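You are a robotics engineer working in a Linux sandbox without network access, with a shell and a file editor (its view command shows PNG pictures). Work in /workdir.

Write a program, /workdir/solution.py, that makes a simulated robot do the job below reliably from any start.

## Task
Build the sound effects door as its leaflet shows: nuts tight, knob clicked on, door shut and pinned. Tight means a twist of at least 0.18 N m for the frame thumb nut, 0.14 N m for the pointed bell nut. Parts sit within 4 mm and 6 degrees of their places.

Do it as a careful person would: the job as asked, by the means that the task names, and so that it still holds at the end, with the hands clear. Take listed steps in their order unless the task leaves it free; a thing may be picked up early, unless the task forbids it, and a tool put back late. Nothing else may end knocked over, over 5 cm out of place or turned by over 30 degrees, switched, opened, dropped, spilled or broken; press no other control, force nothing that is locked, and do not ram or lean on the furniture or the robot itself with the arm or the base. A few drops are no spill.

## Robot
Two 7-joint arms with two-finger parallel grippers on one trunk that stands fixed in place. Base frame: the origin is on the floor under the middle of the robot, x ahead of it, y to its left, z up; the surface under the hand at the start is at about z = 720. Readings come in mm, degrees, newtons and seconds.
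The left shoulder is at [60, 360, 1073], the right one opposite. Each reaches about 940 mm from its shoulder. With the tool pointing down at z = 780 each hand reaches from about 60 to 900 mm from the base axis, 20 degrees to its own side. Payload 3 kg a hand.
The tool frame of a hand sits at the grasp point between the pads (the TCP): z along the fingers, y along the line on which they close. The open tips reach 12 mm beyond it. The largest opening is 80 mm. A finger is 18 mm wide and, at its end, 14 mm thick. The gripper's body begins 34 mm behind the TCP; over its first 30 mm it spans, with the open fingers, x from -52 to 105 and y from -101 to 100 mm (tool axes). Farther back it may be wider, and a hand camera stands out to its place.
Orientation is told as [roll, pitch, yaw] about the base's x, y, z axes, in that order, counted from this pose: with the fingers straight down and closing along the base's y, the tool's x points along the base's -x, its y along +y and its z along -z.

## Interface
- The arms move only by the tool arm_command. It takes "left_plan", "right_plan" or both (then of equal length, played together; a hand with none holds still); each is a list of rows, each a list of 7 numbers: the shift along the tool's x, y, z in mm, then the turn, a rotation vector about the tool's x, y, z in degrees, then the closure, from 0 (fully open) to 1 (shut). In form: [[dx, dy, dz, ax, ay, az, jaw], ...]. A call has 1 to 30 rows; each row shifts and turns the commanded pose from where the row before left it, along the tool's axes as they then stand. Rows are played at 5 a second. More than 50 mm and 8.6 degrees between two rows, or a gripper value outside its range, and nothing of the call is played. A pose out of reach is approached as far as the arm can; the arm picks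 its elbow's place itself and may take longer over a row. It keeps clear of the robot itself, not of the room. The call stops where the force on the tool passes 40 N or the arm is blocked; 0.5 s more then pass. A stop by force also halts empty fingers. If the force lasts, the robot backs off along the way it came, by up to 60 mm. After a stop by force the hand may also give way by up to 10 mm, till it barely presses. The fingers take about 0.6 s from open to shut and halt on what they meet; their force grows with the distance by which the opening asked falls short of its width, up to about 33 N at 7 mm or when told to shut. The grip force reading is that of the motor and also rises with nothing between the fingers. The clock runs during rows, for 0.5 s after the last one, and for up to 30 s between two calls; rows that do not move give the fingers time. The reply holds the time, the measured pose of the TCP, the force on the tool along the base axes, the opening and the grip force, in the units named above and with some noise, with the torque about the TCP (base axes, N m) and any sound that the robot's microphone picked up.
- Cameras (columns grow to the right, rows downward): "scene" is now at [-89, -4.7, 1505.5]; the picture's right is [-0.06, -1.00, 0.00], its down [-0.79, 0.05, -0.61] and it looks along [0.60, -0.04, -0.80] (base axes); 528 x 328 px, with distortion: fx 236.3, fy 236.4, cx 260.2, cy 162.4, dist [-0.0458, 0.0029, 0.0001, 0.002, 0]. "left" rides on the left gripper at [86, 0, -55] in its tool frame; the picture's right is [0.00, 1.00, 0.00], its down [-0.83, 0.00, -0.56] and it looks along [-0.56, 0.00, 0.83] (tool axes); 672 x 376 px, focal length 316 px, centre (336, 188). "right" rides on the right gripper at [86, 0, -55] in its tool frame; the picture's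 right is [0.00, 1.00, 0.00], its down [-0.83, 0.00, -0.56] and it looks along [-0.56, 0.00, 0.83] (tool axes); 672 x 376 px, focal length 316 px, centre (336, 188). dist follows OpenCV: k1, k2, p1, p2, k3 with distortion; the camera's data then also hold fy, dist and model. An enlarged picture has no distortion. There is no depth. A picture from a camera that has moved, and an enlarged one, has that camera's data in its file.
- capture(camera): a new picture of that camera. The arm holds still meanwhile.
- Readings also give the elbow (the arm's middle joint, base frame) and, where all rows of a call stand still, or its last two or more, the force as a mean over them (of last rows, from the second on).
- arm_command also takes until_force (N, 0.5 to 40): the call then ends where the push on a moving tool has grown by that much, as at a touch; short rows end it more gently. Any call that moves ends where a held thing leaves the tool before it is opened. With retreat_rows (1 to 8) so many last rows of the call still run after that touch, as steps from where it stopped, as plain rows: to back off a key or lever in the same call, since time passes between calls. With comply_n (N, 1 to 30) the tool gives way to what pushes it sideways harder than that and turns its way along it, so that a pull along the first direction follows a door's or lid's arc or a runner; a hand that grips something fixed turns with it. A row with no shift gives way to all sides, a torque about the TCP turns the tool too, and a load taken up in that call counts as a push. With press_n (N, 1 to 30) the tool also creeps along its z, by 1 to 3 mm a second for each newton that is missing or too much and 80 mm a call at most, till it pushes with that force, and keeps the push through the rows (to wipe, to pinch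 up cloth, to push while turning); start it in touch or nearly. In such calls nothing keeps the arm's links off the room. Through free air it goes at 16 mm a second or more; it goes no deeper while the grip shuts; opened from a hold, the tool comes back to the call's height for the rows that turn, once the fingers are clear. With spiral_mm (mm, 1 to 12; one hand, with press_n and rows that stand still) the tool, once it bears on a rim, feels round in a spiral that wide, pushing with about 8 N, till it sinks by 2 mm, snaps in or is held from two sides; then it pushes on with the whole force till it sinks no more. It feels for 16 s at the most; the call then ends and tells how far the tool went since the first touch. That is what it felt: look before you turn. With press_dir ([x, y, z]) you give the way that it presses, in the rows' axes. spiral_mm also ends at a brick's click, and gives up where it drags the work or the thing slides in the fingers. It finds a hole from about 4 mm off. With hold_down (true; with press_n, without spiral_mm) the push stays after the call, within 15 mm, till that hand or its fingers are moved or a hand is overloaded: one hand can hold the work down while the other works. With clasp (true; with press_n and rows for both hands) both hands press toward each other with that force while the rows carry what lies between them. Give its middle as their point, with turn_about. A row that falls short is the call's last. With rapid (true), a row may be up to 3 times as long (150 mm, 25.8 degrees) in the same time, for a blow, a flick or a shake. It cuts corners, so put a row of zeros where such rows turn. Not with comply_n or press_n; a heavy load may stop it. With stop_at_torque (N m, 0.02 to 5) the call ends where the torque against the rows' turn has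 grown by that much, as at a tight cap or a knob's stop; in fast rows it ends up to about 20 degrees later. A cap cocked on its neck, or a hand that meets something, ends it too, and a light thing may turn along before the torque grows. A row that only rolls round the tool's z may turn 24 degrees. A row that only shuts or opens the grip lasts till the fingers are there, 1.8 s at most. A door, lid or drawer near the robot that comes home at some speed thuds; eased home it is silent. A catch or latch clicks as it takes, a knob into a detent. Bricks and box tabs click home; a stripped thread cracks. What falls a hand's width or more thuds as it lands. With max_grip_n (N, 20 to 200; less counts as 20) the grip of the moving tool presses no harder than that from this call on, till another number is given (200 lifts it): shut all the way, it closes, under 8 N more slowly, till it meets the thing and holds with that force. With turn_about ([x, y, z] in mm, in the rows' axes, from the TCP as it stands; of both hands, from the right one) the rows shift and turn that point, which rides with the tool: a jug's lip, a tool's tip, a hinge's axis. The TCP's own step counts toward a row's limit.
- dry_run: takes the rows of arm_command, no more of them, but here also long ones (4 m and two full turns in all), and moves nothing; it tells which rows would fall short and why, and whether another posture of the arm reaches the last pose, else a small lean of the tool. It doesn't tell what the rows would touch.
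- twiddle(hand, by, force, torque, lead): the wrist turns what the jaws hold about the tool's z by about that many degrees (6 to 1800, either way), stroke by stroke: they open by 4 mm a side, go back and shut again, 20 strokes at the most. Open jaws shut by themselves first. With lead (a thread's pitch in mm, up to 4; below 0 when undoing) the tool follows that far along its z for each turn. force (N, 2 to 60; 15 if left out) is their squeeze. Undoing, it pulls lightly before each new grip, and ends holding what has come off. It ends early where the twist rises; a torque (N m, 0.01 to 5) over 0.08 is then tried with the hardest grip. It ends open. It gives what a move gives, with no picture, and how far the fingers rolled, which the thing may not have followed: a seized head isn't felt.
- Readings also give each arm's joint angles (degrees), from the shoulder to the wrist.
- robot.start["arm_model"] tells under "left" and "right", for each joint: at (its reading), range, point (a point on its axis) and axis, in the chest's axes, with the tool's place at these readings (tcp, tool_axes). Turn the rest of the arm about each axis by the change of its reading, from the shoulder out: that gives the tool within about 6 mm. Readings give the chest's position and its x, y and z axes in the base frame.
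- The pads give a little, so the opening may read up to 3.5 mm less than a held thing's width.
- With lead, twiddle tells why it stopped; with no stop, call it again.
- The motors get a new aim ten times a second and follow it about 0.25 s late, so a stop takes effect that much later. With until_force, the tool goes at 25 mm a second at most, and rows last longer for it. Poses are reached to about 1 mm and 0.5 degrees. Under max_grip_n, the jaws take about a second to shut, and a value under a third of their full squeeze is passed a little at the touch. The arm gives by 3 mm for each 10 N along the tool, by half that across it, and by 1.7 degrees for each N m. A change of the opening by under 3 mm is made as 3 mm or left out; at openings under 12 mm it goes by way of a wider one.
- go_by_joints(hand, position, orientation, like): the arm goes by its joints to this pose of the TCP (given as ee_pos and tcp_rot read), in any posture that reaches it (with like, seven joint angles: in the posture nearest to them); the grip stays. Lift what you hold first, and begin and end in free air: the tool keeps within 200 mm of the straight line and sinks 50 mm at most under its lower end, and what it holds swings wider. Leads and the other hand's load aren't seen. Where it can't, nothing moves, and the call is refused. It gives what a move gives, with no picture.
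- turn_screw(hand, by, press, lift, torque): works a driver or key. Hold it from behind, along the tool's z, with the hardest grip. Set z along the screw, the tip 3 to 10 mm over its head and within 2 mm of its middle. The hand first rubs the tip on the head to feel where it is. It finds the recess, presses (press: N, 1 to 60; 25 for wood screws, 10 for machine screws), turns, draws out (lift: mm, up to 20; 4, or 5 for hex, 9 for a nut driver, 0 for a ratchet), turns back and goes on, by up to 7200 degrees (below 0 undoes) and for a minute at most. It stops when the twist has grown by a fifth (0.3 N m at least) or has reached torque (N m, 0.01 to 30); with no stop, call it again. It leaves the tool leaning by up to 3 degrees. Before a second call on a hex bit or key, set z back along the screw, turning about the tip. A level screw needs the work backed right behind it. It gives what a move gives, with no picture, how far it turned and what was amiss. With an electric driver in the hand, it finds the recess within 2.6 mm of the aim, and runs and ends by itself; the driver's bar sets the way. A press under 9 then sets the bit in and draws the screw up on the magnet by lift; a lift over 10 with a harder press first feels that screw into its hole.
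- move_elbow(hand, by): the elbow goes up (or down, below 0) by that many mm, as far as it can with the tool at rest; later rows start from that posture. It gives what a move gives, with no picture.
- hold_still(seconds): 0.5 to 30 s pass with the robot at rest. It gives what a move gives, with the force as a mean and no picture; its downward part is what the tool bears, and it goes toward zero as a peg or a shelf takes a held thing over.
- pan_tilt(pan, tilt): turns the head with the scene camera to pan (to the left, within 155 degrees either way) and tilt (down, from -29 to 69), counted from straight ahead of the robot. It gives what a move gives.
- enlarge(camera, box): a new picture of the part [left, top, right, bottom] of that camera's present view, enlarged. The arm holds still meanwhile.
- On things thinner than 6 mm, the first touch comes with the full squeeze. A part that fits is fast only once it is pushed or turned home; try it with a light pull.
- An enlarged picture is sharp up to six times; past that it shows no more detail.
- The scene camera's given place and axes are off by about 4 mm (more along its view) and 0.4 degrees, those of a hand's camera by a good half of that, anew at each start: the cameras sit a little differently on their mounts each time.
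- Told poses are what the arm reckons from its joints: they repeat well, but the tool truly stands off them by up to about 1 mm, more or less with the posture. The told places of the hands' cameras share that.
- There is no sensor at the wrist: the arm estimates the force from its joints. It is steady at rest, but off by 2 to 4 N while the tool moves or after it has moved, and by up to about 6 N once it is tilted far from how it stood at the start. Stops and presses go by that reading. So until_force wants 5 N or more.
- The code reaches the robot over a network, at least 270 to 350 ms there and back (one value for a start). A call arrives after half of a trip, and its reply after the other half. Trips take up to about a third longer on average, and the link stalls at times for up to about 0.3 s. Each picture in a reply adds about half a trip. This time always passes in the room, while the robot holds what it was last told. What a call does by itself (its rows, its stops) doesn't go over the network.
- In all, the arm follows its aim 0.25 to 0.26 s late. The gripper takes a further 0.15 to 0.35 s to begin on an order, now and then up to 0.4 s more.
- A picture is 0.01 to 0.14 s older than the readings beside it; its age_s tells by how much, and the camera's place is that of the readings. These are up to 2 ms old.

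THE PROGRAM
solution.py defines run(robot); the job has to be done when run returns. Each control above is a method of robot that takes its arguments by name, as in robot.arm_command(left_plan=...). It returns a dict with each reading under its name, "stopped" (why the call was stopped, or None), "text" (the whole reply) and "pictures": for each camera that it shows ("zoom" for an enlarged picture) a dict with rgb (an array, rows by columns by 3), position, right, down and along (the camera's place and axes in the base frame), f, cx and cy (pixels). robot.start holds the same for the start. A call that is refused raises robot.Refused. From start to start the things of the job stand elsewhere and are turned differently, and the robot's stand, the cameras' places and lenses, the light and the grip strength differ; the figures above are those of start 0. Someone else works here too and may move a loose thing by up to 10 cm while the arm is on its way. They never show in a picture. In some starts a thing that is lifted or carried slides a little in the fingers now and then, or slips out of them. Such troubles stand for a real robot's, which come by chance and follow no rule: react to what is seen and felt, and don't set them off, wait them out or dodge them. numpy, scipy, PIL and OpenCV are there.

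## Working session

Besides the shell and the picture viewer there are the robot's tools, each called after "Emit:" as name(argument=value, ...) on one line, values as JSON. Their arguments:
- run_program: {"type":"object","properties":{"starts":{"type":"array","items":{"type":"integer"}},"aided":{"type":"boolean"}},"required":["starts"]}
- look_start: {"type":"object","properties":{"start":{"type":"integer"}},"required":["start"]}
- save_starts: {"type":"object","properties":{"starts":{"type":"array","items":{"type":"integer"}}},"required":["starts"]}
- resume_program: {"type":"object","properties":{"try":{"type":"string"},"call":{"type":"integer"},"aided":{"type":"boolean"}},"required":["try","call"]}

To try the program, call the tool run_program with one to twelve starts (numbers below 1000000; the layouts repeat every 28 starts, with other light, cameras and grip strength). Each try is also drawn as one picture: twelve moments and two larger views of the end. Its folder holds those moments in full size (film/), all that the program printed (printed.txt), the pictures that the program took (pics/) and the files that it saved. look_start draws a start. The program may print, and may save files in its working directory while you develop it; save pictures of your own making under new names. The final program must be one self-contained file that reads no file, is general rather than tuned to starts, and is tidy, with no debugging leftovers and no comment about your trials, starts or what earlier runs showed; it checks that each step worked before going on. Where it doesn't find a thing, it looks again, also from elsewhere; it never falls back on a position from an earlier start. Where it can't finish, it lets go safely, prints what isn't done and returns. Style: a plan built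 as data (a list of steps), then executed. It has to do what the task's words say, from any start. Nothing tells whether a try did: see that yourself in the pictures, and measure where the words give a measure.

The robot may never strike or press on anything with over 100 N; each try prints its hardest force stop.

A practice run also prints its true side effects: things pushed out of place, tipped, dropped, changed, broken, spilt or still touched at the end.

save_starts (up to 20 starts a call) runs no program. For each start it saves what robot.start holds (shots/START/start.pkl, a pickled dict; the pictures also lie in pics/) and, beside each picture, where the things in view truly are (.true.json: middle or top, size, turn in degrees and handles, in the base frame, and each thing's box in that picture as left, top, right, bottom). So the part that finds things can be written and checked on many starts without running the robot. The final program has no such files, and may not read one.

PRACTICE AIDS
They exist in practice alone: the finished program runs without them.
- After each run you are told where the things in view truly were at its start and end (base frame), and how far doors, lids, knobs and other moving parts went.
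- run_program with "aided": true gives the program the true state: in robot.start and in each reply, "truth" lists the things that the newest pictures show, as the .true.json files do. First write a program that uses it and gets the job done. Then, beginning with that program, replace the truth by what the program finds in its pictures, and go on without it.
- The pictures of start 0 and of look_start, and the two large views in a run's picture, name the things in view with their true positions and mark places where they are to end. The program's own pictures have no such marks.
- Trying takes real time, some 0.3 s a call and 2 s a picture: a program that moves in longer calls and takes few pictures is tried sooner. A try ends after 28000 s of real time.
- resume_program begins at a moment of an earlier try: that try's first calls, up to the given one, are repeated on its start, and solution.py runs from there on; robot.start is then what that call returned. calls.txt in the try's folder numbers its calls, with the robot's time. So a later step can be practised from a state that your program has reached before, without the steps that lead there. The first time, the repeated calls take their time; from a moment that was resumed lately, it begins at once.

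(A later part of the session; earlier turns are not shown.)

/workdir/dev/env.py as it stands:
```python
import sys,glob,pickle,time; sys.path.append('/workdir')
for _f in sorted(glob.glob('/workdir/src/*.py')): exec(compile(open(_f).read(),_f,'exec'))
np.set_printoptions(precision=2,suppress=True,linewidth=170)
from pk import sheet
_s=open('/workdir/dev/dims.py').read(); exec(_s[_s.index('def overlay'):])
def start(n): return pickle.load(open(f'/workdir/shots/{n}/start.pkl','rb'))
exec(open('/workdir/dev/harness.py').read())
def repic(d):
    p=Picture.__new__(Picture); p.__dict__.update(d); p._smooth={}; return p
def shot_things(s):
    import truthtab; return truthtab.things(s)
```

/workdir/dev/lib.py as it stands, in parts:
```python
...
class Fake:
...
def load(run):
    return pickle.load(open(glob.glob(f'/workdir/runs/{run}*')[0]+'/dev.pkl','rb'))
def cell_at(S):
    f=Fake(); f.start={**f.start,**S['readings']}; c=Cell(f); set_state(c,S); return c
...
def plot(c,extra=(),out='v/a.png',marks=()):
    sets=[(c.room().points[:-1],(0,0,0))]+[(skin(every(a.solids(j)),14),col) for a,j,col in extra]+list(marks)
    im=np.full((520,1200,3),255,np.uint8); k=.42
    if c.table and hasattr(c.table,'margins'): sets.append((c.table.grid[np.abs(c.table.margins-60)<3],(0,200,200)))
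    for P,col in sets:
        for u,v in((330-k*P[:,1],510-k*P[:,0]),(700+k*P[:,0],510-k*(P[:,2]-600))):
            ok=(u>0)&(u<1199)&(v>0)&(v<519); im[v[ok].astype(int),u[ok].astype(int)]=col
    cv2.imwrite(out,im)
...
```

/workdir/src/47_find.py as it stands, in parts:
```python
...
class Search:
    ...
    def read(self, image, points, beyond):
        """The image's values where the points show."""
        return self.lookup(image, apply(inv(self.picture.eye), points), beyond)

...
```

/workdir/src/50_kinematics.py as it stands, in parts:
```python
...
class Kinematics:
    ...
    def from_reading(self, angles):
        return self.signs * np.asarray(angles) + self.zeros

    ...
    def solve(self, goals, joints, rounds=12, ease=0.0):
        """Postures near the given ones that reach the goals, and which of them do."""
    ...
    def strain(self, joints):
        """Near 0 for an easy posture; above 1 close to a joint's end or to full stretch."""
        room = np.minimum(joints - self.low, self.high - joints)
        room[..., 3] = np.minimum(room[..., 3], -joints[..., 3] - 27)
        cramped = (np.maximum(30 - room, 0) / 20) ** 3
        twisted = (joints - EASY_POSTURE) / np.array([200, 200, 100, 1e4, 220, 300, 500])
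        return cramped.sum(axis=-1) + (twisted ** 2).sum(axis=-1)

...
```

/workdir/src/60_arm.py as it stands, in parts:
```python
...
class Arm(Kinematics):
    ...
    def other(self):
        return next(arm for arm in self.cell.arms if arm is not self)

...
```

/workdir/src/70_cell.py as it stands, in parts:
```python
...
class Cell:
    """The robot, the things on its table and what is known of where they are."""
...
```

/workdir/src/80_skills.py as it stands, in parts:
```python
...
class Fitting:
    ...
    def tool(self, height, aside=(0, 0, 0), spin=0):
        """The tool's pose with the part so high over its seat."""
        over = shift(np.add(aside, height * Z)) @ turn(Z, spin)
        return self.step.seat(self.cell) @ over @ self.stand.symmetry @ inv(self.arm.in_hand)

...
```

```bash
cd /workdir && cat src/75_choice*
```

```text
# ---------------------------------------------------------------- choosing hands, grips and viewpoints

STAND_OFF, LIFT, HOVER, SWEEP = 75.0, 55.0, 9.0, 80.0
HAND_OVER_COST, FAIR_VIEW, GOOD_ENOUGH = 1.0, 2.4, 3.0


@dataclass(eq=False)
class Stand:
    """An arm with a grip at a part, whose axes are counted anew by a symmetry."""
    arm: Arm
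    grip: Grip
    symmetry: np.ndarray = None
    postures: np.ndarray = None
    cost: float = 0.0
    backing: np.ndarray = None      # the other arm's postures if it has to take the push


@dataclass
class Way:
    """The stands in which a part is held in turn, and the meetings at which it changes hands."""
    stands: list
    meetings: list
    cost: float


def stands(cell, part, grips, path, backings=None):
    """For each arm and grip the best stand on a path of tool poses, a function of the tool's pose in the part."""
    helpers = {arm: backings(arm.other) if backings else [(None, 0)] for arm in cell.arms}
    found = []
    for offset in (0, 10, 20) if part.kind in ROUND else (0,):
        cases = list(itertools.product(grips, part.symmetries @ turn(Z, offset)))
        paths = np.array([path(symmetry @ grip.tool) for grip, symmetry in cases])
        for arm, backing, extra in [(arm, *helper) for arm in cell.arms for helper in helpers[arm]]:
            helper = arm.other.berth(backing) if backings else arm.other.solids(arm.other.parked, loaded=False)
            postures, costs = arm.rate(cell.room(helper, without=[part]), paths, [grip.opening for grip, _ in cases])
            found += [Stand(arm, *cases[i], postures[i], costs[i] + cases[i][0].cost / 2 + extra, backing)
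                      for i in np.flatnonzero(np.isfinite(costs))]
        if cheapest(found) < 1:
            break
    return list({(stand.arm, stand.grip): stand for stand in sorted(found, key=lambda stand: -stand.cost)}.values())


def cheapest(found):
    return min((stand.cost for stand in found), default=np.inf)


def picks(cell, part, pose, grips=None):
    return stands(cell, part, grips or grips_for(part.kind),
                  lambda tool: [pose @ tool @ shift(0, 0, -STAND_OFF), pose @ tool, shift(0, 0, LIFT) @ pose @ tool])


def placings(cell, step):
    part, seat = cell[step.part], step.seat(cell)
    lead_in, home = seat @ shift(0, 0, step.depth + HOVER) @ shift(step.lead_in), seat @ shift(0, 0, step.drop)
    grips = [grip for grip in grips_for(part.kind) if grip.fits and grip.tilt < step.tilt + 1 and abs(grip.tool[2, 1]) < 0.5]
    backings = functools.partial(fingertip_backings, cell, seat @ shift(0, 0, -step.backed)) if step.backed else None
    return stands(cell, part, grips, lambda tool: [lead_in @ tool, home @ tool, home @ tool @ shift(0, 0, -STAND_OFF)],
                  backings)


def fingertip_backings(cell, point, arm):
    """A few pairs of postures, standing off and close, in which shut fingertips take a push along a pose's -z."""
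    tips, push = shut_fingers(), -point[:3, 2]
    paths, costs = [], []
    for aside, down, roll in itertools.product(range(-60, 61, 12), range(0, 61, 12), range(0, 360, 20)):
        along = -apply(turn(Z, aside), push) * np.cos(np.radians(down)) - Z * np.sin(np.radians(down))
        turned = align(Z, along) @ turn(Z, roll)
        depths = apply(turned, tips) @ push
        nearest = apply(turned, tips[depths < depths.min() + 0.5].mean(axis=0))
        if angle_between(along, -push) < 62 and abs(turned[2, 1]) < 0.6:
            paths.append([shift(point[:3, 3] + away * push - nearest) @ turned for away in (40, 10)])
            costs.append(angle_between(along, -push) / 150)
    postures, rated = arm.rate(cell.room(), np.array(paths), 0)
    return [(postures[i], rated[i] + costs[i]) for i in np.argsort(rated + costs)[:7:3] if np.isfinite(rated[i])]


def swings(cell, ajar):
    """The stands in which a hand can take the door by its top and swing it shut from this angle."""
    door, arc = cell["door"], [door_seat(cell, angle) for angle in np.linspace(ajar, NEARLY_SHUT, 4)]
    if cell.room(without=cell.built()).clearance(carry(np.array(arc), door.shape.solids), 5).min() < 5:
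        return []
    with supposing(cell):
        cell["knob"].pose = None
        return stands(cell, door, HOLDS["door"], lambda tool: [arc[0] @ tool @ shift(0, 0, -STAND_OFF)]
                      + [pose @ tool for pose in arc] + [arc[-1] @ tool @ shift(0, 0, -STAND_OFF)])


def meeting(cell, part, giver, taker):
    """Postures in which one stand can hand a part to another, or None."""
    spin = partners(part.kind, giver.grip)[taker.grip]
    tools = {giver.arm: giver.grip.tool, taker.arm: spin @ taker.grip.tool}
    middle = np.mean([tool[:3, 3] for tool in tools.values()], axis=0)
    turns = Rotation.random(1500, random_state=0).as_matrix()
    inward = {arm: unit([0.4, -np.sign(arm.shoulder[1]), -0.8]) for arm in tools}
    awkward = sum(angle_between(turns @ tool[:3, 2], inward[arm]) ** 2 for arm, tool in tools.items())
    turned = np.array([frame(rotation) @ shift(-middle) for rotation in turns[np.argsort(awkward)[:40]]])
    room = cell.room(without=[part])
    places = np.array([(x, y, z) for z in (890, 970, 1070) for x in (430, 520) for y in (0, 130, -130)])
    for place in places[np.argsort(cell.table.margin(places) < 70, kind="stable")]:
        poses = shift(place) @ turned
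        poses = poses[room.clearance(carry(poses, part.shape.solids), 40) >= 40]
        if not len(poses):
            continue
        rated = [arm.rate(room, np.stack([poses @ tool @ shift(0, 0, -STAND_OFF), poses @ tool], axis=1), 60)
                 for arm, tool in tools.items()]
        costs = rated[0][1] + rated[1][1]
        for i in np.argsort(costs)[:4]:
            if costs[i] < 1.5 and arms_apart(giver.arm, rated[0][0][i], rated[1][0][i]):
                return rated[0][0][i], rated[1][0][i], spin
    return None


def arms_apart(arm, postures, others):
    """Whether each arm's links keep well clear of the whole other arm."""
    return all(Room(skin(every(a.solids(own, loaded=False)), 25.0)).clearance(a.other.link_solids(theirs), 40).min() >= 40
               for a, own, theirs in ((arm, postures, others), (arm.other, others, postures)))


def best_way(cell, part, starts, ends):
    """The cheapest way from one of the starts to one of the ends, with up to two changes of hands."""
    ways = [Way([start, end], [], start.cost + end.cost) for start in starts for end in ends
            if start.arm is end.arm and start.grip is end.grip]
    best = min(ways, key=lambda way: way.cost, default=Way([], [], np.inf))
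    chains = []
    for start, end in itertools.product(starts, ends):
        cost = start.cost + end.cost + HAND_OVER_COST
        if cost < best.cost and start.arm is not end.arm and end.grip in partners(part.kind, start.grip):
            chains.append(Way([start, end], [], cost))
        if cost + HAND_OVER_COST < best.cost and start.arm is end.arm:
            between = [grip for grip in partners(part.kind, start.grip) if grip in partners(part.kind, end.grip)]
            chains += [Way([start, Stand(start.arm.other, grip), end], [], cost + HAND_OVER_COST + grip.cost)
                       for grip in between if end.grip in partners(part.kind, grip)]
    for way in sorted(chains, key=lambda way: way.cost)[:5]:
        way.meetings = [meeting(cell, part, *pair) for pair in zip(way.stands, way.stands[1:])]
        if all(way.meetings):
            return way
    return best


def first_stands(cell, part):
    arm = cell.holder(part)
    return [Stand(arm, arm.grip)] if arm else picks(cell, part, part.pose)


def way_to_fit(cell, step):
    part = cell[step.part]
    return best_way(cell, part, first_stands(cell, part), placings(cell, step))


@contextlib.contextmanager
def supposing(cell):
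    """Whatever is supposed of the things meanwhile is forgotten afterwards."""
    kept = [(thing, thing.pose, thing.rest, thing.fitted_by) for thing in cell.things.values()]
    try:
        yield
    finally:
        for thing, *state in kept:
            thing.pose, thing.rest, thing.fitted_by = state


@contextlib.contextmanager
def foreseeing(cell, step):
    """The table as it will be when this step's turn has come."""
    with supposing(cell):
        for earlier in PLAN[len(cell.done):PLAN.index(step)]:
            cell.move(cell[earlier.part], earlier.seat(cell))
            cell[earlier.part].fitted_by = earlier
        yield


def choose_ajar(cell):
    """Sets how far the door is to stand open while two hands squeeze the knob on."""
    costs = {}
    for cell.ajar in (NEARLY_SHUT, 30, 55, 80, 105):
        costs[cell.ajar] = 0
        for step in [step for step in PLAN if step.part in ("door", "knob")][:2 if cell.ajar == NEARLY_SHUT else 3]:
            with foreseeing(cell, step):
                found = placings(cell, step) if step.drive else swings(cell, cell.ajar)
            costs[cell.ajar] += cheapest(found)
        if costs[cell.ajar] < GOOD_ENOUGH:
            break
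    cell.ajar = min(costs, key=costs.get)


def free_spots(cell, part, rest):
    """Spots of the bare table on which a part could rest so, the roomiest and handiest first."""
    yaws = [0] if part.kind in ROUND and abs(rest[2, 2]) > 0.9 else range(0, 360, 30)
    spots = np.array([on_table(x, y, yaw) for x in range(340, 760, 25) for y in range(-500, 501, 25) for yaw in yaws])
    points = apply_each(spots @ rest, part.skin[::max(1, len(part.skin) // 40)])
    others = np.vstack([thing.points()[::3] for thing in cell.known() if thing is not part] + [cell.table.clutter])
    room = cKDTree(others[:, :2]).query(points[..., :2], distance_upper_bound=70)[0].min(axis=1)
    to_plinth = np.linalg.norm(spots[:, :2, 3] - cell["plinth"].pose[:2, 3], axis=1)
    costs = (np.maximum(70 - room, 0) / 30 + np.maximum(230 - to_plinth, 0) / 60
             + np.hypot(spots[:, 0, 3] - 480, spots[:, 1, 3] / 2) / 150)
    margins = cell.table.margin(points).min(axis=1)
    costs += np.maximum(110 - margins, 0) / 50 + np.random.default_rng(0).uniform(0, 0.6, len(costs))
    usable = np.flatnonzero((room > 22) & (margins > 40))
    return spots[usable[np.argsort(costs[usable])]]


def better_spots(cell, part):
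    """Spots and rests for a part: lying as usual, or else as it has fallen."""
    usual = RESTS[part.kind][0]
    yield from ((spot, usual) for spot in free_spots(cell, part, usual)[:24])
    for rest in RESTS[part.kind][1:]:
        if abs(rest[2, 2] - part.rest[2, 2]) < 0.2:
            yield from ((spot, rest) for spot in free_spots(cell, part, rest)[:8])


def way_to_better_spot(cell, step, cost_as_it_lies=np.inf):
    """A way to a spot from which the part can be fitted better when its turn has come, that spot and the rest on it."""
    part = cell[step.part]
    starts = first_stands(cell, part)
    with foreseeing(cell, step):
        ends = placings(cell, step)
    best, least = None, 2 * cost_as_it_lies
    for spot, rest in better_spots(cell, part):
        if least <= cheapest(starts) + 2 * cheapest(ends) + 1.5:
            break
        with foreseeing(cell, step):
            later = best_way(cell, part, picks(cell, part, spot @ rest), ends).cost
        if 2 * later < least:
            way = best_way(cell, part, starts, picks(cell, part, spot @ rest))
            if way.cost + 2 * later < least:
                best, least = (way, spot, rest), way.cost + 2 * later
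    return best


def sweep_paths(cell, part, room, outward):
    """Paths of shut fingertips that come down behind a part and push it over free ground, with their costs."""
    points, middle = part.points(), part.middle()
    low, high = points[:, 2].min(), points[:, 2].max() + 4
    leans = itertools.product((5, 25, 40, 55), (0, 25, -25, 50, -50), (0, 90, 180, 270))
    turns = [turn(Z, outward + aside) @ turn(Y, -tilt) @ TOOL_DOWN @ turn(Z, roll) for tilt, aside, roll in leans]
    tools = np.array([shift(*middle[:2], low + 4 - apply(turned, shut_fingers())[:, 2].min()) @ turned for turned in turns])
    tools = tools[TABLE_Z + height_over_table(carry(tools, PALM_SOLIDS)) > min(high, low + 12)]
    hand = skin(single(hand_solids(np.eye(4)[None], 0)), 4.0)
    for push in (heading(side) for side in CHANCE.uniform(0, 30) + np.arange(0, 360, 30)):
        slides = np.array([shift(length * push + 3 * Z) @ part.pose for length in np.linspace(0, SWEEP, 8)[1:]])
        goal, moves = middle + SWEEP * push, (LIFT * Z, 0 * Z, SWEEP * push, (SWEEP - 8) * push + LIFT * Z)
        if room.clearance(carry(slides, part.shape.solids), 3, False).min() < 2 or cell.table.margin(goal) < 60:
            continue
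        cost = np.hypot(goal[0] - 480, goal[1] / 2) / 40 - min(room.tree.query(goal)[0], 120) / 30
        for tool, touching in zip(tools, apply_each(tools, hand)):
            touching, across = touching[touching[:, 2] < high], np.cross(Z, push)
            ahead = points[np.abs((points - middle) @ across) < np.abs((touching - middle) @ across).max() + 5]
            behind = shift(((ahead @ push).min() - (touching @ push).max() - 6) * push) @ tool
            yield [shift(move) @ behind for move in moves], cost + np.linalg.norm(behind[:2, 3] - middle[:2]) / 50


def best_sweep(cell, part):
    """The arm that can best push a part to where it may be gripped, and its postures; or None."""
    cases = []
    for arm in cell.arms:
        room = cell.room(arm.other.berth(arm.other.parked), without=[part])
        found = list(sweep_paths(cell, part, room, azimuth(part.middle() - arm.shoulder)))
        if found:
            postures, rated = arm.rate(room, np.array([path for path, _ in found]), 0)
            rated += [cost for _, cost in found]
            cases += [(-rated[i], arm, postures[i]) for i in np.flatnonzero(np.isfinite(rated))]
    return best_first(cases)[0][1:] if cases else None


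def aim(target, side, elevation, distance):
    """The pose of a camera that looks at a target from a side."""
    along = -heading(side) * np.cos(np.radians(elevation)) - Z * np.sin(np.radians(elevation))
    right = heading(side + 90)
    return frame(np.array([right, np.cross(along, right), along]).T, target - distance * along)


def viewpoint(cell, arm, eyes, costs, keep_off):
    """The best posture that the arm can get to for one of the camera poses, turned any way about its view; its cost."""
    order = np.argsort(costs)
    order = order[np.isfinite(np.take(costs, order))]
    room, rolls = cell.room(keep_off), [turn(Z, roll) @ inv(LENS) for roll in range(0, 360, 45)]
    best, least, blocked = None, np.inf, 0
    for first in range(0, len(order), 12):
        if costs[order[first]] + 0.4 > least or blocked > 6:
            break
        batch = np.repeat(order[first:first + 12], len(rolls))
        tools = np.array([eyes[i] @ rolls[k % len(rolls)] for k, i in enumerate(batch)])
        roomy = np.flatnonzero(room.clearance(hand_solids(tools, 80), 35) >= 35)
        if len(roomy):
            postures, rated = arm.rate(room, tools[roomy, None], 80)
            rated += np.take(costs, batch[roomy]) + np.abs(postures[:, 0] - arm.joints).max(axis=1) / 400
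            for i in np.argsort(rated)[:3]:
                if rated[i] < least:
                    if arm.route(arm.parked, postures[i, 0], room, [0.8]) is None:
                        blocked += 1
                    else:
                        best, least = postures[i, 0], rated[i]
    return best, least


def watch_posts(cell, step, stand):
    """Postures in which the other hand sees a hovering part meet its place, so that two sides are seen in all; their cost."""
    worker, part, groups = stand.arm, cell[step.part], []
    with supposing(cell):
        hovering = part.pose = step.seat(cell) @ shift(0, 0, step.depth + HOVER) @ stand.symmetry
        for mark in apply(hovering, step.marks):
            for points in (part.points(), np.vstack([thing.points() for thing in cell.built()])):
                distances = np.linalg.norm(points - mark, axis=1)
                groups.append(CHANCE.choice(points[distances < distances.min() + 25], 80))
        solids = [solid for thing in cell.known() for solid in thing.solids()]
    tool, points = hovering @ stand.grip.tool, np.vstack(groups)
    solids += single(hand_solids(tool[None], stand.grip.width) + worker.link_solids(stand.postures[1]))
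    keep_off = worker.berth(stand.postures) + carry(worker.tool(stand.postures[:2]) @ inv(stand.grip.tool), part.shape.solids)
    middle = points.mean(axis=0)

    def shown(eye):
        local = apply(inv(eye), points)
        seen = np.all(np.abs(local[:, :2]) < HAND_VIEW * local[:, 2:], axis=1) & ~hidden(points, eye[:3, 3], solids, -0.8)
        return seen.reshape(len(groups), -1).mean(axis=1).min()

    eyes = [aim(middle, side, elevation, distance) for side in CHANCE.uniform(0, 20) + np.arange(0, 360, 20)
            for elevation in (12, 25, 40, 55) for distance in (230, 320)]
    costs = np.array([4 * max(0.45 - share, 0) if share > 0.08 else np.inf for share in map(shown, eyes)])
    costs += [np.linalg.norm(eye[:3, 3] - middle) / 300 for eye in eyes]
    sights, postures, total = [tool @ LENS] if shown(tool @ LENS) > 0.15 else [], [], []
    while len(sights) < 2:
        alike = [sum(2 * (unit(middle - sight[:3, 3]) @ eye[:3, 2]) ** 4 for sight in sights) for eye in eyes]
        posture, cost = viewpoint(cell, worker.other, eyes, costs + alike, keep_off)
        if posture is None:
            return [], np.inf
        postures.append(posture)
        total.append(cost)
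        sights.append(worker.other.tool(posture) @ LENS)
    return postures, max(total)


def watched_way(cell, step):
    """The best way to fit a part for which the other hand can watch, and that hand's postures."""
    part = cell[step.part]
    starts, ends, best, least = first_stands(cell, part), placings(cell, step), (None, None), np.inf
    for _ in range(5):
        way = best_way(cell, part, starts, ends)
        if way.cost + FAIR_VIEW >= least:
            break
        end = way.stands[-1]
        posts, cost = watch_posts(cell, step, end)
        if way.cost + cost < least:
            best, least = (way, posts), way.cost + cost
        ends.remove(end)
        for other in ends:
            other.cost += np.clip(cost - FAIR_VIEW, 0, 2) / 2 * (other.arm is end.arm)
    return best
```

```bash
cd /workdir && cat dev/lib.py dev/ed.py dev/harness.py dev/cal.py dev/fm.py; ls dev; ls runs | tail -40 | tr '\n' ' '
```

```text
exec(open('/workdir/dev/env.py').read())
class Fake:
    def __init__(s): s.start=start(0); s.n=0
def load(run):
    return pickle.load(open(glob.glob(f'/workdir/runs/{run}*')[0]+'/dev.pkl','rb'))
def cell_at(S):
    f=Fake(); f.start={**f.start,**S['readings']}; c=Cell(f); set_state(c,S); return c
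def pics_of(m):
    P=[unpack(d) for d in m['pictures']]
    for a in P:
        for b in P:
            if np.allclose(a.stance,b.stance): a.stance=b.stance
    return P
def draw(im,p,c,names,col):
    solids=[s for t in c.known() for s in t.solids()]+p.blockers
    for n in names:
        t=c[n]
        if t.pose is None: continue
        pts,_,w=t.shape.contour(apply(inv(t.pose),p.eye[:3,3])); pts=apply(t.pose,pts)
        pts=pts[~hidden(pts,p.eye[:3,3],solids)]
        for u,v in p.project(pts)[::2]:
            if 0<=u<im.shape[1]-1 and 0<=v<im.shape[0]-1: im[int(round(v)),int(round(u))]=col
def show(D,ids,out='v/a.png',cols=2,scale=1,only=None):
    I={}
    for i in ids:
        m=D['meas'][i]; a,b=cell_at(m['state']),cell_at(m['after'])
        for k,d in enumerate(m['pictures']):
            if only and k not in only: continue
            p=unpack(d); im=p.rgb.copy(); draw(im,p,a,m['things'],(255,0,0)); draw(im,p,b,m['things'],(0,255,0)); I[f'm{i}.{k} {p.camera}']=dict(rgb=im)
    sheet(I,list(I),out,cols,True,scale)
def plot(c,extra=(),out='v/a.png',marks=()):
    sets=[(c.room().points[:-1],(0,0,0))]+[(skin(every(a.solids(j)),14),col) for a,j,col in extra]+list(marks)
    im=np.full((520,1200,3),255,np.uint8); k=.42
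    if c.table and hasattr(c.table,'margins'): sets.append((c.table.grid[np.abs(c.table.margins-60)<3],(0,200,200)))
    for P,col in sets:
        for u,v in((330-k*P[:,1],510-k*P[:,0]),(700+k*P[:,0],510-k*(P[:,2]-600))):
            ok=(u>0)&(u<1199)&(v>0)&(v<519); im[v[ok].astype(int),u[ok].astype(int)]=col
    cv2.imwrite(out,im)
B,G,Rd=(255,0,0),(0,160,0),(0,0,255)
def refind(D,i):
    f=D['finds'][i]; c=cell_at(f['state']); p=unpack(f['pic']); p.lens=f['lens']; p.eye=p.stance@p.lens; S=Search(p)
    return c,S,f,sightings(c,S,c[f['thing']],f['rests'],f['middle'],f['radius'],f.get('lean',0))
def sub(f,a,b,n=1):
    import glob
    f=glob.glob(f'/workdir/src/{f}*')[0] if f[0].isdigit() else '/workdir/'+f
    s=open(f).read(); assert a in s,(f,a); assert n==0 or s.count(a)==1,(f,a,s.count(a)); open(f,'w').write(s.replace(a,b))
def between(f,a,b,new):
    import glob
    f=glob.glob(f'/workdir/src/{f}*')[0] if f[0].isdigit() else '/workdir/'+f
    s=open(f).read(); i=s.index(a); j=s.index(b,i) if b else len(s); open(f,'w').write(s[:i]+new+s[j:])


# ======== development harness
import resource, pickle, time, zlib, base64, os, traceback, builtins
np.set_printoptions(precision=2,suppress=True,linewidth=170)
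RESUME=None
LOG=[]; HEAD=[]
def log(*a):
    LOG.append(' '.join(map(str,a)))
    if LIVE: open('log.txt','a').write(LOG[-1]+'\n')
LIVE=[]
def head(*a): log(*a); HEAD.append(' '.join(map(str,a)))
class Logged:
    def __init__(s,robot,n=0):
        s._r=robot; s.start=robot.start; s.Refused=robot.Refused; s.log=[]; s.n=n; s.truth={}; s.clock=0; s.note(robot.start)
    def note(s,r):
        s.clock=r.get('clock',s.clock)
        if r.get('truth'): s.last_truth=r['truth']
        for t in r.get('truth') or []:
            k=t['name']
            if k=='frame thumb nut':
                s.nuts=[q for q in getattr(s,'nuts',[]) if np.linalg.norm(np.subtract(q['centre'],t['centre']))>20]+[t]
            s.truth[k]=t
    def __getattr__(s,n):
        if n in('nuts','last_truth'): raise AttributeError(n)
        def f(**kw):
            s.n+=1
            try: r=getattr(s._r,n)(**kw)
            except s._r.Refused as e:
                head(f'  [{s.n}] REFUSED {n}: {e}'); raise
            s.log.append((s.n,n,kw,{k:v for k,v in r.items() if k not in('pictures',)})); s.note(r)
            extra=[l for l in r.get('text','').split('\n') if not l.startswith(('left_','right_','clock','chest','head pan','stops so far','left joints allow','right joints allow'))]
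            if n not in('capture','enlarge') and (extra or r.get('stopped') or 'until_force' in kw):
                h='left' if 'left_plan' in kw or kw.get('hand')=='left' else 'right'
                if extra or r.get('stopped') or np.linalg.norm(r[h+'_ft_force'])>5: log(f'  [{s.n}] {n} {h} F={r[h+"_ft_force"]} z={r[h+"_ee_pos"][2]} w={r[h+"_grip_width"]} stopped={(r.get("stopped") or "").replace("the force on the tool changed by as much as until_force asks","TOUCH")[:110]}',*[e for e in extra if str(r.get('stopped')) not in e])
            return r
        return f
TRUE={'door plinth':'plinth','hinge post':'hinge post','latch post':'latch post','small door':'door','lintel':'lintel','bell dome':'dome','locking pin':'pin','china door knob':'knob','frame thumb nut':'nut','pointed bell nut':'bell nut','slotted door rest':'door rest','door leaflet':'leaflet','pin block':'pin block'}
def true_poses(things):
    out={}
    for t in things:
        n=TRUE.get(t['name'])
        if n is None: continue
        x,y,z=t['centre']; T=shift(x,y,720)@turn(Z,t['yaw'])
        if n=='nut': n='second nut' if 'first nut' in out else 'first nut'
        if n=='door': T=T@shift(-2.2,11,0)
        if n=='pin': T=T@turn(Z,90)
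        out[n]=T@LAID_OUT['thumb nut' if n.endswith('t nut') or n.endswith('d nut') else n]
    return out
def hull_bare(cell):
    from scipy.spatial import Delaunay
    D=Delaunay(np.vstack([t.points()[::10,:2] for t in cell.known()]))
    cell.table=Table.__new__(Table); cell.table.clutter=np.zeros((0,3)); cell.table.margin=lambda p:np.where(D.find_simplex(p[...,:2])>=0,100,0)
def wtxt(w): return '>'.join(f'{s.arm.side[0]}{s.grip.tilt:.0f}'+(f'@{s.grip.tool[2,3]:.0f}' if s.grip.tool[2,3]>40 or s.grip.tool[2,3]<0 else '') for s in (w.stands if w.meetings else w.stands[:1]))+f' {w.cost:.1f}'
THING_KEYS=('shape','skin','symmetries','fitted_by','body')
def get_state(c):
    return dict(things={n:({k:v for k,v in t.__dict__.items() if k not in THING_KEYS},t.fitted_by and PLAN.index(t.fitted_by)) for n,t in c.things.items()},
                arms=[(a.jaw,a.lens,a.load and a.load.name,a.in_hand,a.grip and a.grip.tool) for a in c.arms],
                readings={k:v for k,v in c.readings.items() if k not in('pictures','truth','text')},n=c.robot.n,
                table=c.table and (c.table.clutter,c.table.margins),
                extra={k:v for k,v in c.__dict__.items() if k not in('robot','readings','arms','things','table','done')},ndone=len(c.done))
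def set_state(c,S):
    for n,(d,k) in S['things'].items(): c[n].__dict__.update(d); c[n].fitted_by=None if k is None else PLAN[k]
    for a,(j,l,n,h,g) in zip(c.arms,S['arms']):
        a.jaw,a.lens,a.load,a.in_hand=j,l,n and c[n],h
        if n: a.grip=min(grips_for(c[n].kind),key=lambda q:np.abs(q.tool-g).sum())
    if S['table']:
        t=c.table=Table.__new__(Table); t.clutter,t.margins=S['table']
        x,y=np.indices(t.CELLS)*t.CELL+t.CORNER[:,None,None]; t.grid=np.dstack([x,y,0*x+TABLE_Z])
    c.__dict__.update(S.get('extra',{})); c.done=PLAN[:S.get('ndone',0)]
def pack(p):
    d={k:v for k,v in p.__dict__.items() if k not in('_smooth','rgb') and not k.startswith('_')}; d['jpg']=cv2.imencode('.jpg',np.uint8(p.rgb),[1,97,cv2.IMWRITE_JPEG_SAMPLING_FACTOR,cv2.IMWRITE_JPEG_SAMPLING_FACTOR_444])[1]; return d
def unpack(d):
    p=Picture.__new__(Picture); p.__dict__.update(d); p.rgb=cv2.imdecode(d['jpg'],1); p._smooth={}; return p
def fmt(d): return '['+' '.join('%.1f'%x for x in d)+']'
EXAMS=[]; MEAS=[]; STATES={}; FINDS=[]; CELL=[]
def wrap(owner,name):
    def deco(f):
        old=owner[name] if isinstance(owner,dict) else getattr(owner,name)
        new=lambda *a,**k:f(old,*a,**k)
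        owner.__setitem__(name,new) if isinstance(owner,dict) else setattr(owner,name,new)
    return deco
def truth_of(c,name):
    k={v:k for k,v in TRUE.items()}.get(name)
    ts=[c.robot.truth[k]] if k in c.robot.truth else getattr(c.robot,'nuts',[])[-2:] if not k else []
    return ' '.join(f"{t['centre']} yaw {t['yaw']} tilt {t.get('tilt')}" for t in ts)
def instrument():
    g=globals(); last={}; packed={}
    @wrap(Cell,'attempt')
    def _(old,c,*a,**k):
        r=old(c,*a,**k); last['all'].append(r[1]); return r
    @wrap(Cell,'measure')
    def _(old,c,pictures,things,*a,**k):
        S=get_state(c); before=[t.pose for t in things]; hb=[c.holder(t) and c.holder(t).in_hand for t in things]; last['all']=[]
        r=old(c,pictures,things,*a,**k); sh=max(last['all'],key=sum)
        MEAS.append(dict(state=S,after=get_state(c),pictures=[pack(p) for p in pictures],things=[t.name for t in things],shares=sh))
        msg=[]
        for t,b,h,s in zip(things,before,hb,sh):
            d=twist(c.holder(t).in_hand@inv(h)) if h is not None else twist(inv(b)@t.pose)
            if t is things[0] or s<.7 or np.abs(d).max()>1.5 and t.name in('plinth','door'):
                msg.append(f'{t.name}{"*" if h is not None else ""} {s:.2f}'+(' '+fmt(d) if np.abs(d).max()>.95 else ''))
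        log(f'  [{c.robot.n}] m{len(MEAS)-1} {pictures[0].camera[0]}{len(pictures)}',' | '.join(msg),'UNSEEN' if r else '')
        return r
    @wrap(g,'sightings')
    def _(old,c,search,t,rests,middle,radius,lean=0):
        S=get_state(c); r=old(c,search,t,rests,middle,radius,lean); p=search.picture
        if not hasattr(p,'_packed'): p._packed=pack(p)
        FINDS.append(dict(state=S,pic=p._packed,lens=p.lens,thing=t.name,rests=rests,middle=middle,radius=radius,lean=lean,found=r[:4],truth=getattr(c.robot,'last_truth',None)))
        o=[s for s,P,_ in r if P is not None and r[0][1] is not None and (gap(P,r[0][1])[0]>10 or t.kind in('plinth','door','pin') and angle_between(P[:3,0]+P[:3,2],r[0][1][:3,0]+r[0][1][:3,2])>20)]
        if radius!=130 or r[0][1] is not None and np.linalg.norm(apply(r[0][1],t.centre)-t.middle())>8: log(f'  [{c.robot.n}] f{len(FINDS)-1} {p.camera} {t.name} {r[0][0]:.2f}/{max(o,default=0):.2f}',r[0][1] is not None and fmt(apply(r[0][1],t.skin).mean(axis=0)),truth_of(c,t.name))
        return r
    @wrap(g,'fetch')
    def _(old,c,part,way): log(f'  fetch {part.name} {wtxt(way)}'); return old(c,part,way)
    @wrap(Arm,'travel')
    def _(old,a,goal,*x,**k):
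        old(a,goal,*x,**k); cl=a.cell.room().clearance(a.link_solids(a.joints),60)[0]
        if cl<25: log('  links clear',cl.round(),'dev',(a.joints-goal).round())
    @wrap(Fitting,'enter')
    def _(old,f,*a):
        r=old(f,*a); log('  height %.1f'%f.height()); return r
    @wrap(g,'persist')
    def _(old,c,action,st):
        label=action.__name__.split('_')[0]+' '+st.part
        if RESUME and label in RESUME_DONE and action is not bring_within_reach: return
        if RESUME and action is bring_within_reach and 'fit '+st.part in RESUME_DONE: return
        mark(c,label); first=[RESUME and RESUME_STATE.pop('recover',0)]
        def act(c,st):
            if first.pop() if first else 0: raise Trouble('resumed')
            return action(c,st)
        old(c,act,st); DONE.append(label)
        if action is fit_part: log('  seat error',fmt(twist(inv(st.seat(c))@c[st.part].pose)),truth_of(c,st.part))
    @wrap(g,'recover')
    def _(old,c,*a,**k):
        mark(c,f'recover {c.robot.n}'); return old(c,*a,**k)
    @wrap(g,'find_kit')
    def _(old,c):
        CELL.append(c)
        if RESUME: set_state(c,RESUME_STATE); c.done=[]; g['choose_ajar']=lambda c:0; return
        old(c); log('lenses',*[fmt(twist(inv(LENS)@a.lens)) for a in c.arms],fmt(twist(c.scene_lens)),'clutter',len(c.table.clutter))
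    @wrap(g,'weigh')
    def _(old,c,t,pose,rest,pictures,searches):
        r=old(c,t,pose,rest,pictures,searches); last.setdefault('cases',[]).append(r); last['pics']=pictures; return r
    @wrap(g,'examine')
    def _(old,c,t,pose):
        last['cases']=[]; last['pics']=[]; S=get_state(c); t0=time.process_time(); r=old(c,t,pose); cs=best_first(last['cases'])
        EXAMS.append(dict(state=S,after=get_state(c),thing=t.name,pose=pose,pictures=[pack(p) for p in last['pics']],cases=cs,truth=getattr(c.robot,'last_truth',None)))
        desc=lambda q:f"{q[0]:.2f} {'free' if q[2] is None else 'rest'} {fmt(apply(q[1],t.centre))} up {q[1][2,:3].round(2)}"
        rival=[q for q in cs if abs(q[1][2,2]-cs[0][1][2,2])>.3 or t.kind not in ROUND+('lintel',) and gap(q[1],cs[0][1])[1]>15]
        log(f'  [{c.robot.n}] x{len(EXAMS)-1} EXAMINE {t.name}',*map(desc,cs[:1]),'| rival',*map(desc,rival[:1]),'| true',truth_of(c,t.name),'%.0fs'%(time.process_time()-t0)); return r
    g['print']=lambda *a:head(f'[{CELL[0].robot.n}]',*a)
DONE=[]; HOOKS=[]
def mark(c,label):
    STATES[label]={**get_state(c),'done':list(DONE)}
    if not label.startswith('bring'): log(f'== {label} call {c.robot.n} t={c.robot.clock:.0f} cpu={time.process_time():.0f} mem={resource.getrusage(0).ru_maxrss//1000}')
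real_run=run
def run(robot):
    global RESUME_STATE,RESUME_DONE
    LIVE.append(1); instrument(); r=Logged(robot); [h(robot) for h in HOOKS]
    if RESUME:
        S=RESUME_STATE=pickle.loads(zlib.decompress(base64.b64decode(RESUME))); RESUME_DONE=S['done']; DONE.extend(S['done']); r.n=S['n']
        r.start={**S['readings'],**robot.start,'arm_model':S['readings']['arm_model'],'pictures':{'scene':S['scene']}}
    try: real_run(r)
    except Exception: head(traceback.format_exc(-3))
    finally:
        if CELL: mark(CELL[0],'end')
        sc=dict(r.start['pictures']['scene']); sc['rgb']=np.zeros_like(sc['rgb'])
        pickle.dump(dict(meas=MEAS,states=STATES,log=r.log,finds=FINDS,exams=EXAMS,scene=sc),open('dev.pkl','wb'))
        open('log.txt','w').write('\n'.join(LOG)+'\n'); builtins.print('\n'.join(h[:150] for h in HEAD[-6:]))
exec(open('/workdir/dev/lib.py').read())
import json,os
def calib_sets(run):
    """[(side,[two views],[two finger zooms])] from the saved pictures"""
    d=glob.glob(f'/workdir/runs/{run}*')[0]; fs=sorted(glob.glob(d+'/pics/*.png'),key=lambda f:int(os.path.basename(f).split('_')[0])); out=[]
    kinds=[os.path.basename(f)[:-4].split('_')[1] for f in fs]
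    def data(f):
        j=json.load(open(f[:-4]+'.json')); j['rgb']=cv2.imread(f)[...,::-1].copy(); return j
    for i in range(len(fs)-3):
        if kinds[i]==kinds[i+1]!='zoom' and kinds[i+2]==kinds[i+3]=='zoom' and len(out)<2 and kinds[i] not in [o[0] for o in out]:
            P=[]
            for k in range(4):
                j=data(fs[i+k]); st=told_pose(j)@inv(LENS) if k<2 else P[1].stance
                P.append(Picture(j,kinds[i],st,LENS,[]))
            out.append((kinds[i],P[:2],P[2:]))
    return out
def finger_overlay(p,mount):
    im=p.rgb.copy(); eye=LENS@mount; pts,_,_=open_fingers().contour(eye[:3,3])
    for u,v in p.pixels(apply(inv(eye),pts)):
        if 0<=u<im.shape[1]-2 and 0<=v<im.shape[0]-2: im[int(v):int(v)+2,int(u):int(u)+2]=(0,255,0)
    return im
exec(open('/workdir/dev/lib.py').read())
for run in sys.argv[1:]:
    D=load(run); ids=[i for i,m in enumerate(D['meas']) if m['pictures'][0]['camera']=='scene']
    for i in ids[:1]+ids[1:][-1:]:
        m=D['meas'][i]; c=cell_at(m['after']); before={t:t.middle() for t in c.loose()}; t0=time.process_time()
        follow_moves(c,pics_of(m)[0]); print(run,i,[(t.name,fmt(b),fmt(t.middle())) for t,b in before.items() if np.linalg.norm(b-t.middle())>1],'%.0fs'%(time.process_time()-t0),flush=True)
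a1.py
c1.py
c2.py
c3.py
c4.py
c5.py
cal.py
dims.py
drops.py
e1.py
e2.py
e3.py
e4.py
e5.py
e6.py
e7.py
e8.py
ed.py
env.py
fake.py
fit1.pkl
fit2.pkl
fit3.pkl
fm.py
g1.py
harness.py
lg.py
lib.py
lib0.py
m5.py
m6.py
model0.py
ov.py
p1.py
p2.py
p3.py
pp.py
r1.py
r2.py
r3.py
resume.py
rf.py
rx.py
s1.py
tables
tables.py
vf.py
vm.py
vx.py
why.py
025_start4 025_start5 025_start6 025_start7 026_start0 026_start1 026_start12 026_start2 026_start4 026_start5 026_start6 026_start7 026_start8 027_start10 027_start11 027_start3 027_start9 028_start9 029_start14 029_start15 029_start16 029_start17 029_start18 029_start19 029_start20 029_start21 029_start22 029_start23 029_start24 029_start25 030_start1 030_start12 030_start15 030_start16 030_start17 030_start19 030_start21 030_start22 030_start26 030_start27 
```

```bash
cd /workdir && cat > dev/tp.py <<'EOF'
exec(open('/workdir/dev/lib.py').read())
out=[]
for d in sorted(glob.glob('/workdir/runs/029*')+glob.glob('/workdir/runs/030*')):
    try: D=pickle.load(open(d+'/dev.pkl','rb'))
    except Exception as e: print(d,e); continue
    L=D['log']; c=Cell(Fake())
    for i,(n,name,kw,r) in enumerate(L):
        if name=='go_by_joints':
            a=c.arms[kw['hand']=='right']; k=a.side+'_joint angles'
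            prev=[q for q in L[:i] if k in q[3]][-1]
            j0=a.from_reading(prev[3][k]); j1=a.from_reading(r[k]); g=a.from_reading(kw['like'])
            nxt=[q for q in L[i+1:i+12] if q[1]=='arm_command' and a.side+'_plan' in q[2]][:3]
            S=max([m['state'] for m in D['meas']]+list(D['states'].values()),key=lambda S:S['n'] if S['n']<=n else -1)
            out.append(dict(run=d[-11:],n=n,side=a.side,j0=j0,j1=j1,g=g,dt=r['clock']-prev[3]['clock'],stopped=r.get('stopped'),nxt=[a.from_reading(q[3][k]) for q in nxt],S=S))
pickle.dump(out,open('dev/tp.pkl','wb'))
print(len(out))
EOF
python3 dev/tp.py; cat > dev/tp2.py <<'EOF'
exec(open('/workdir/dev/lib.py').read())
out=pickle.load(open('dev/tp.pkl','rb')); c=Cell(Fake())
for o in out:
    a=c.arms[o['side']=='right']; T=a.tool(np.linspace(o['j0'],o['g'],21)); b=np.linalg.norm(T[:,:3,3]-T[0,:3,3],axis=1).max()
    o['b']=b
    if b>35: print(o['run'],o['n'],o['side'][0],'b%.0f'%b,'dt%.1f'%o['dt'],o['j0'].round().astype(int),o['g'].round().astype(int),'miss',np.abs(o['j1']-o['g']).max().round(),'next',[int(np.abs(q-o['g']).max()) for q in o['nxt']],'strain %.1f %.1f'%(a.strain(o['j0']),a.strain(o['g'])),T[0,:3,3].round().astype(int),(o['stopped'] or '')[:20])
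print(np.percentile([o['b'] for o in out],[10,50,75,90]))
EOF
python3 dev/tp2.py
```

```text
/workdir/runs/029_start16 [Errno 2] No such file or directory: '/workdir/runs/029_start16/dev.pkl'
117
029_start18 88 l b38 dt2.5 [  48   29  -58 -131 -147  130  184] [  -2   15   -7 -133 -152  119  168] miss 1.0 next [1, 4] strain 1.3 1.4 [673 195 988] 
029_start18 123 l b104 dt4.1 [  44   48  -69 -149  -26  175  102] [ -20   16  -11 -142  -87  141  139] miss 1.0 next [1, 11, 107] strain 0.7 0.3 [425  61 831] 
029_start18 304 r b440 dt5.2 [ 144  -58 -106  -87  -13  117  -79] [   6   31   10  -85   41  108 -108] miss 0.0 next [] strain 1.9 0.1 [ 699  -73 1045] 
029_start19 69 l b40 dt2.4 [  30   43  -55 -133   10  137  118] [ -16   25  -14 -131  -33  132  148] miss 0.0 next [7, 8, 8] strain 0.4 0.2 [417  75 801] 
029_start20 111 l b106 dt3.1 [  43   46  -71 -148  -23  174   95] [ -22   14  -11 -141  -85  141  134] miss 1.0 next [0, 10, 102] strain 0.7 0.3 [429  41 855] 
029_start22 273 r b116 dt3.1 [ -43   48   76 -144   37  169 -150] [  22   13   11 -138   87  133 -178] miss 0.0 next [] strain 0.8 0.3 [431  -4 890] 
029_start23 107 l b48 dt3.0 [  37   27  -73 -148  -80  176  135] [ -26    8  -10 -147  -93  153  137] miss 1.0 next [1, 15, 105] strain 0.8 0.3 [421  80 856] 
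029_start23 153 l b138 dt4.1 [  47   54  -66 -148   20  175   63] [ -22   14  -11 -141  -85  141  134] miss 1.0 next [1, 10, 102] strain 0.6 0.3 [428  41 854] 
029_start23 167 l b38 dt2.4 [  -2   41  -54 -118   83  102  -78] [ -46   27   -5 -119   62  124  -72] miss 0.0 next [125] strain 0.5 0.2 [494  -6 856] 
029_start23 398 r b266 dt4.4 [ 126  -48 -100 -111   -7  135  -73] [   6   16    7 -108   50  120 -108] miss 0.0 next [] strain 1.5 0.1 [ 655 -123 1046] 
029_start25 364 r b412 dt4.8 [ 140  -59 -102  -94  -18  126  -69] [   7   26   10  -93   45  117 -104] miss 0.0 next [] strain 1.7 0.1 [ 695  -65 1047] 
030_start12 114 r b35 dt2.4 [  -2   43   47 -118 -120  119   75] [  39   32    2 -116 -107  141   85] miss 0.0 next [117] strain 0.6 0.3 [588  10 846] 
030_start17 174 l b109 dt3.6 [  45   48  -69 -150  -21  176   98] [ -20   16  -11 -142  -86  141  139] miss 1.0 next [1, 11, 106] strain 0.7 0.3 [425  62 833] 
030_start17 311 r b181 dt3.6 [ -43   61   82 -150   43  201   21] [  28    9   10 -143  112  147  -13] miss 0.0 next [0, 13] strain 1.6 0.3 [425 -12 888] 
030_start19 194 l b50 dt2.7 [  33   32  -67 -144  -61  165  123] [ -22   14  -11 -141  -85  141  134] miss 1.0 next [0, 10, 102] strain 0.7 0.3 [428  41 854] 
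030_start19 279 l b286 dt1.8 [  61   91  -66 -141    0  209   69] [  -6   28   -7 -133 -132  128  136] miss 136.0 next [135, 117, 112] strain 4.4 0.5 [583 146 820] stopped (left hand):
030_start22 130 l b78 dt2.7 [  52   45  -67 -124 -144  140  195] [  -4   19   -9 -128 -150  121  166] miss 1.0 next [1, 4] strain 1.8 1.1 [685 150 987] 
030_start22 334 r b584 dt6.5 [ 163  -61 -109  -55  -26   90  -85] [  11   44    8  -54   24   90 -104] miss 1.0 next [] strain 5.0 0.1 [ 736  -72 1093] 
[ 6.33 14.16 22.78 61.18]
```

```bash
cd /workdir && cat > dev/tp3.py <<'EOF'
exec(open('/workdir/dev/lib.py').read())
out=pickle.load(open('dev/tp.pkl','rb')); c=Cell(Fake())
print([a.parked.round() for a in c.arms], c.arms[0].low, c.arms[0].high)
o=[o for o in out if o['stopped']][0]; print(o['j0'],o['j1'],o['g'],(o['j1']-o['j0'])/(o['g']-o['j0']),o['stopped'])
for o in out:
    a=c.arms[o['side']=='right']; T=a.tool(np.linspace(o['j0'],o['g'],21)); b=np.linalg.norm(T[:,:3,3]-T[0,:3,3],axis=1).max()
    if b<35: continue
    j=o['j0']; tool=a.tool(o['g']); chain=[j]; bs=[]
    for _ in range(12):
        d=np.abs(o['g']-j).max()
        if d<10: break
        (k,),(ok,)=a.solve(tool[None],[j+(o['g']-j)*min(1,30/d)],20)
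        T=a.tool(np.linspace(j,k,11)); bs.append(int(np.linalg.norm(T[:,:3,3]-T[0,:3,3],axis=1).max()) if ok else -1); j=k
    print(o['run'],o['n'],int(b),bs,np.abs(o['g']-j).max().round())
EOF
python3 dev/tp3.py; grep -h REFUSED runs/029*/log.txt runs/030*/log.txt | cut -c1-300
```

```text
[array([  23.,  -45.,    7., -154.,    5.,  109.,   26.]), array([ -23.,  -45.,   -7., -154.,   -5.,  109.,  -26.])] [-164.  -99. -164. -174. -164.    1. -119.] [164.  99. 164.  -6. 164. 213. 209.]
[  60.7   91.4  -65.8 -140.7    0.3  208.8   68.8] [  60.8   91.4  -62.  -137.3    3.5  195.3   71.5] [  -5.83   27.89   -7.48 -133.42 -132.25  127.62  136.02] [-0.   -0.    0.07  0.47 -0.02  0.17  0.04] stopped (left hand): the force on the tool passed its limit at 40 N (the readings are from after the stop); the commanded pose is now the measured one
029_start18 88 37 [17, 3] 0.0
029_start18 123 103 [20, 15, 2] 0.0
029_start18 304 440 [2, 0, 0, 0, 0, 0, 0, 0, 0, 0, 0, 0] 144.0
029_start19 69 40 [18, 4] 0.0
029_start20 111 105 [18, 15, 3] 0.0
029_start22 273 116 [26, 13, 2] 0.0
029_start23 107 47 [16, 4] 6.0
029_start23 153 138 [2, 13, 19, 5] 0.0
029_start23 167 38 [17, 4] 0.0
029_start23 398 265 [3, 1, 0, 0, 0, 0, 0, 0, 0, 0, 0, 0] 131.0
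029_start25 364 412 [3, 1, 0, 0, 0, 0, 0, 0, 0, 0, 0, 0] 141.0
030_start12 114 35 [17, 3] 0.0
030_start17 174 109 [18, 17, 3] 0.0
030_start17 311 181 [44, 17, 5] 6.0
030_start19 194 50 [19, 6] 0.0
030_start19 279 286 [-1, -1, -1, -1, -1, -1, -1, -1, -1, -1, -1, -1] 116.0
030_start22 130 77 [26, 11] 1.0
030_start22 334 583 [-1, -1, -1, -1, -1, -1, -1, -1, -1, -1, -1, -1] 151.0
  [6] REFUSED enlarge: -2.9162539107199876 is not a number from 0 to 328
  [10] REFUSED enlarge: -2.9162539107199876 is not a number from 0 to 328
  [14] REFUSED enlarge: -2.9162539107199876 is not a number from 0 to 328
  [6] REFUSED enlarge: -3.4300129870999925 is not a number from 0 to 328
  [10] REFUSED enlarge: -3.4300129870999925 is not a number from 0 to 328
  [14] REFUSED enlarge: -3.4300129870999925 is not a number from 0 to 328
  [228] REFUSED go_by_joints: it found no way there; nothing moved
  [6] REFUSED enlarge: -0.11912116153997943 is not a number from 0 to 328
  [10] REFUSED enlarge: -0.11912116153997943 is not a number from 0 to 328
  [14] REFUSED enlarge: -0.11912116153997943 is not a number from 0 to 328
  [130] REFUSED go_by_joints: it found no way there; nothing moved
```

```bash
cd /workdir && tail -22 runs/030_start19/log.txt | cut -c1-220; cat > dev/tp4.py <<'EOF'
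exec(open('/workdir/dev/lib.py').read())
D=load('030_start19'); c=Cell(Fake())
for n,name,kw,r in D['log']:
    if 270<=n<=280 and 'left_joint angles' in r: print(n,name,[len(v) for k,v in kw.items() if 'plan' in k],[k for k in kw],c.arms[0].from_reading(r['left_joint angles']).round(),r['left_ee_pos'],r['left_elbow'],r['right_ee_pos'],r['left_ft_force'])
o=[o for o in pickle.load(open('dev/tp.pkl','rb')) if o['stopped']][0]
S=o['S']; c=cell_at(S); r=[q for q in D['log'] if q[0]==278][0][3]; c.readings.update(r)
a=c.arms[0]; plot(c,[(a,o['j0'],B),(a,o['g'],G),(a.other,a.other.joints,Rd)])
EOF
python3 dev/tp4.py
```

```text
== fit knob call 265 t=679 cpu=171 mem=419
  fetch knob l25 1.8
  [271] m36 l2 knob 1.00 [-1.1 -0.5 0.0 -0.0 -0.0 -0.0] 
  [277] m37 l2 knob* 0.85 [0.2 0.1 0.5 0.3 1.2 0.1] 
  [279] go_by_joints left F=[-1.2, 5.4, 9.1] z=785.6 w=25.1 stopped=stopped (left hand): the force on the tool passed its limit at 40 N (the readings are from after the stop); th
[279] Trouble with the step 'click the knob on': the left arm was stopped: stopped (left hand): the force on the tool passed its limit at 40 N (the readings are from after the stop); the commanded pose is now the measure
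== recover 279 call 279 t=721 cpu=177 mem=419
  [282] m38 l2 knob* 0.91 
  [295] m39 s1 plinth 0.95 
Traceback (most recent call last):
  File "solution.py", line 2883, in _
    mark(c,f'recover {c.robot.n}'); return old(c,*a,**k)
                                           ~~~^^^^^^^^^^
  File "solution.py", line 2693, in recover
    follow_moves(cell, overview)
    ~~~~~~~~~~~~^^^^^^^^^^^^^^^^
  File "solution.py", line 2084, in follow_moves
    unmoved = [score for score, pose, _ in found[:-1] if np.linalg.norm(apply(pose, thing.centre) - thing.middle()) < 8]
                                           ~~~~~^^^^^
TypeError: 'NoneType' object is not subscriptable

== end call 295 t=737 cpu=180 mem=419
272 arm_command [13] ['left_plan', 'until_force'] [  -4.   34.  -27. -128.  -12.  145.  -49.] [447.9, 54.5, 765.9] [293.1, 304.9, 1294.9] [329.6, -519.5, 1100.0] [0.8, -1.2, 0.0]
273 arm_command [7] ['left_plan', 'until_force'] [  -6.   37.  -26. -128.  -11.  148.  -50.] [440.0, 49.2, 744.3] [302.2, 296.1, 1283.1] [329.6, -519.5, 1100.0] [0.7, -2.1, -1.0]
274 arm_command [2] ['left_plan'] [  -6.   37.  -26. -128.  -11.  148.  -50.] [439.9, 49.1, 744.3] [302.2, 296.1, 1283.1] [329.7, -519.5, 1100.0] [0.9, -2.2, -1.0]
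275 arm_command [7] ['left_plan'] [  -4.   28.  -29. -130.  -14.  142.  -50.] [439.0, 49.1, 799.4] [269.0, 305.0, 1317.9] [329.7, -519.5, 1100.0] [-1.0, -0.3, -2.1]
278 arm_command [30] ['left_plan'] [  61.   91.  -66. -141.    0.  209.   69.] [582.5, 145.2, 820.3] [280.1, 598.0, 1032.0] [329.7, -519.7, 1099.9] [-0.3, 1.7, 0.2]
279 go_by_joints [] ['hand', 'position', 'orientation', 'like'] [  61.   91.  -62. -137.    4.  195.   72.] [568.5, 129.7, 785.6] [277.0, 599.2, 1025.9] [329.7, -519.4, 1100.0] [-1.2, 5.4, 9.1]
280 arm_command [5] ['left_plan'] [  61.   91.  -62. -137.    4.  195.   72.] [568.5, 129.6, 785.8] [277.0, 599.2, 1025.9] [329.7, -519.5, 1100.0] [0.5, 1.3, -0.5]
```

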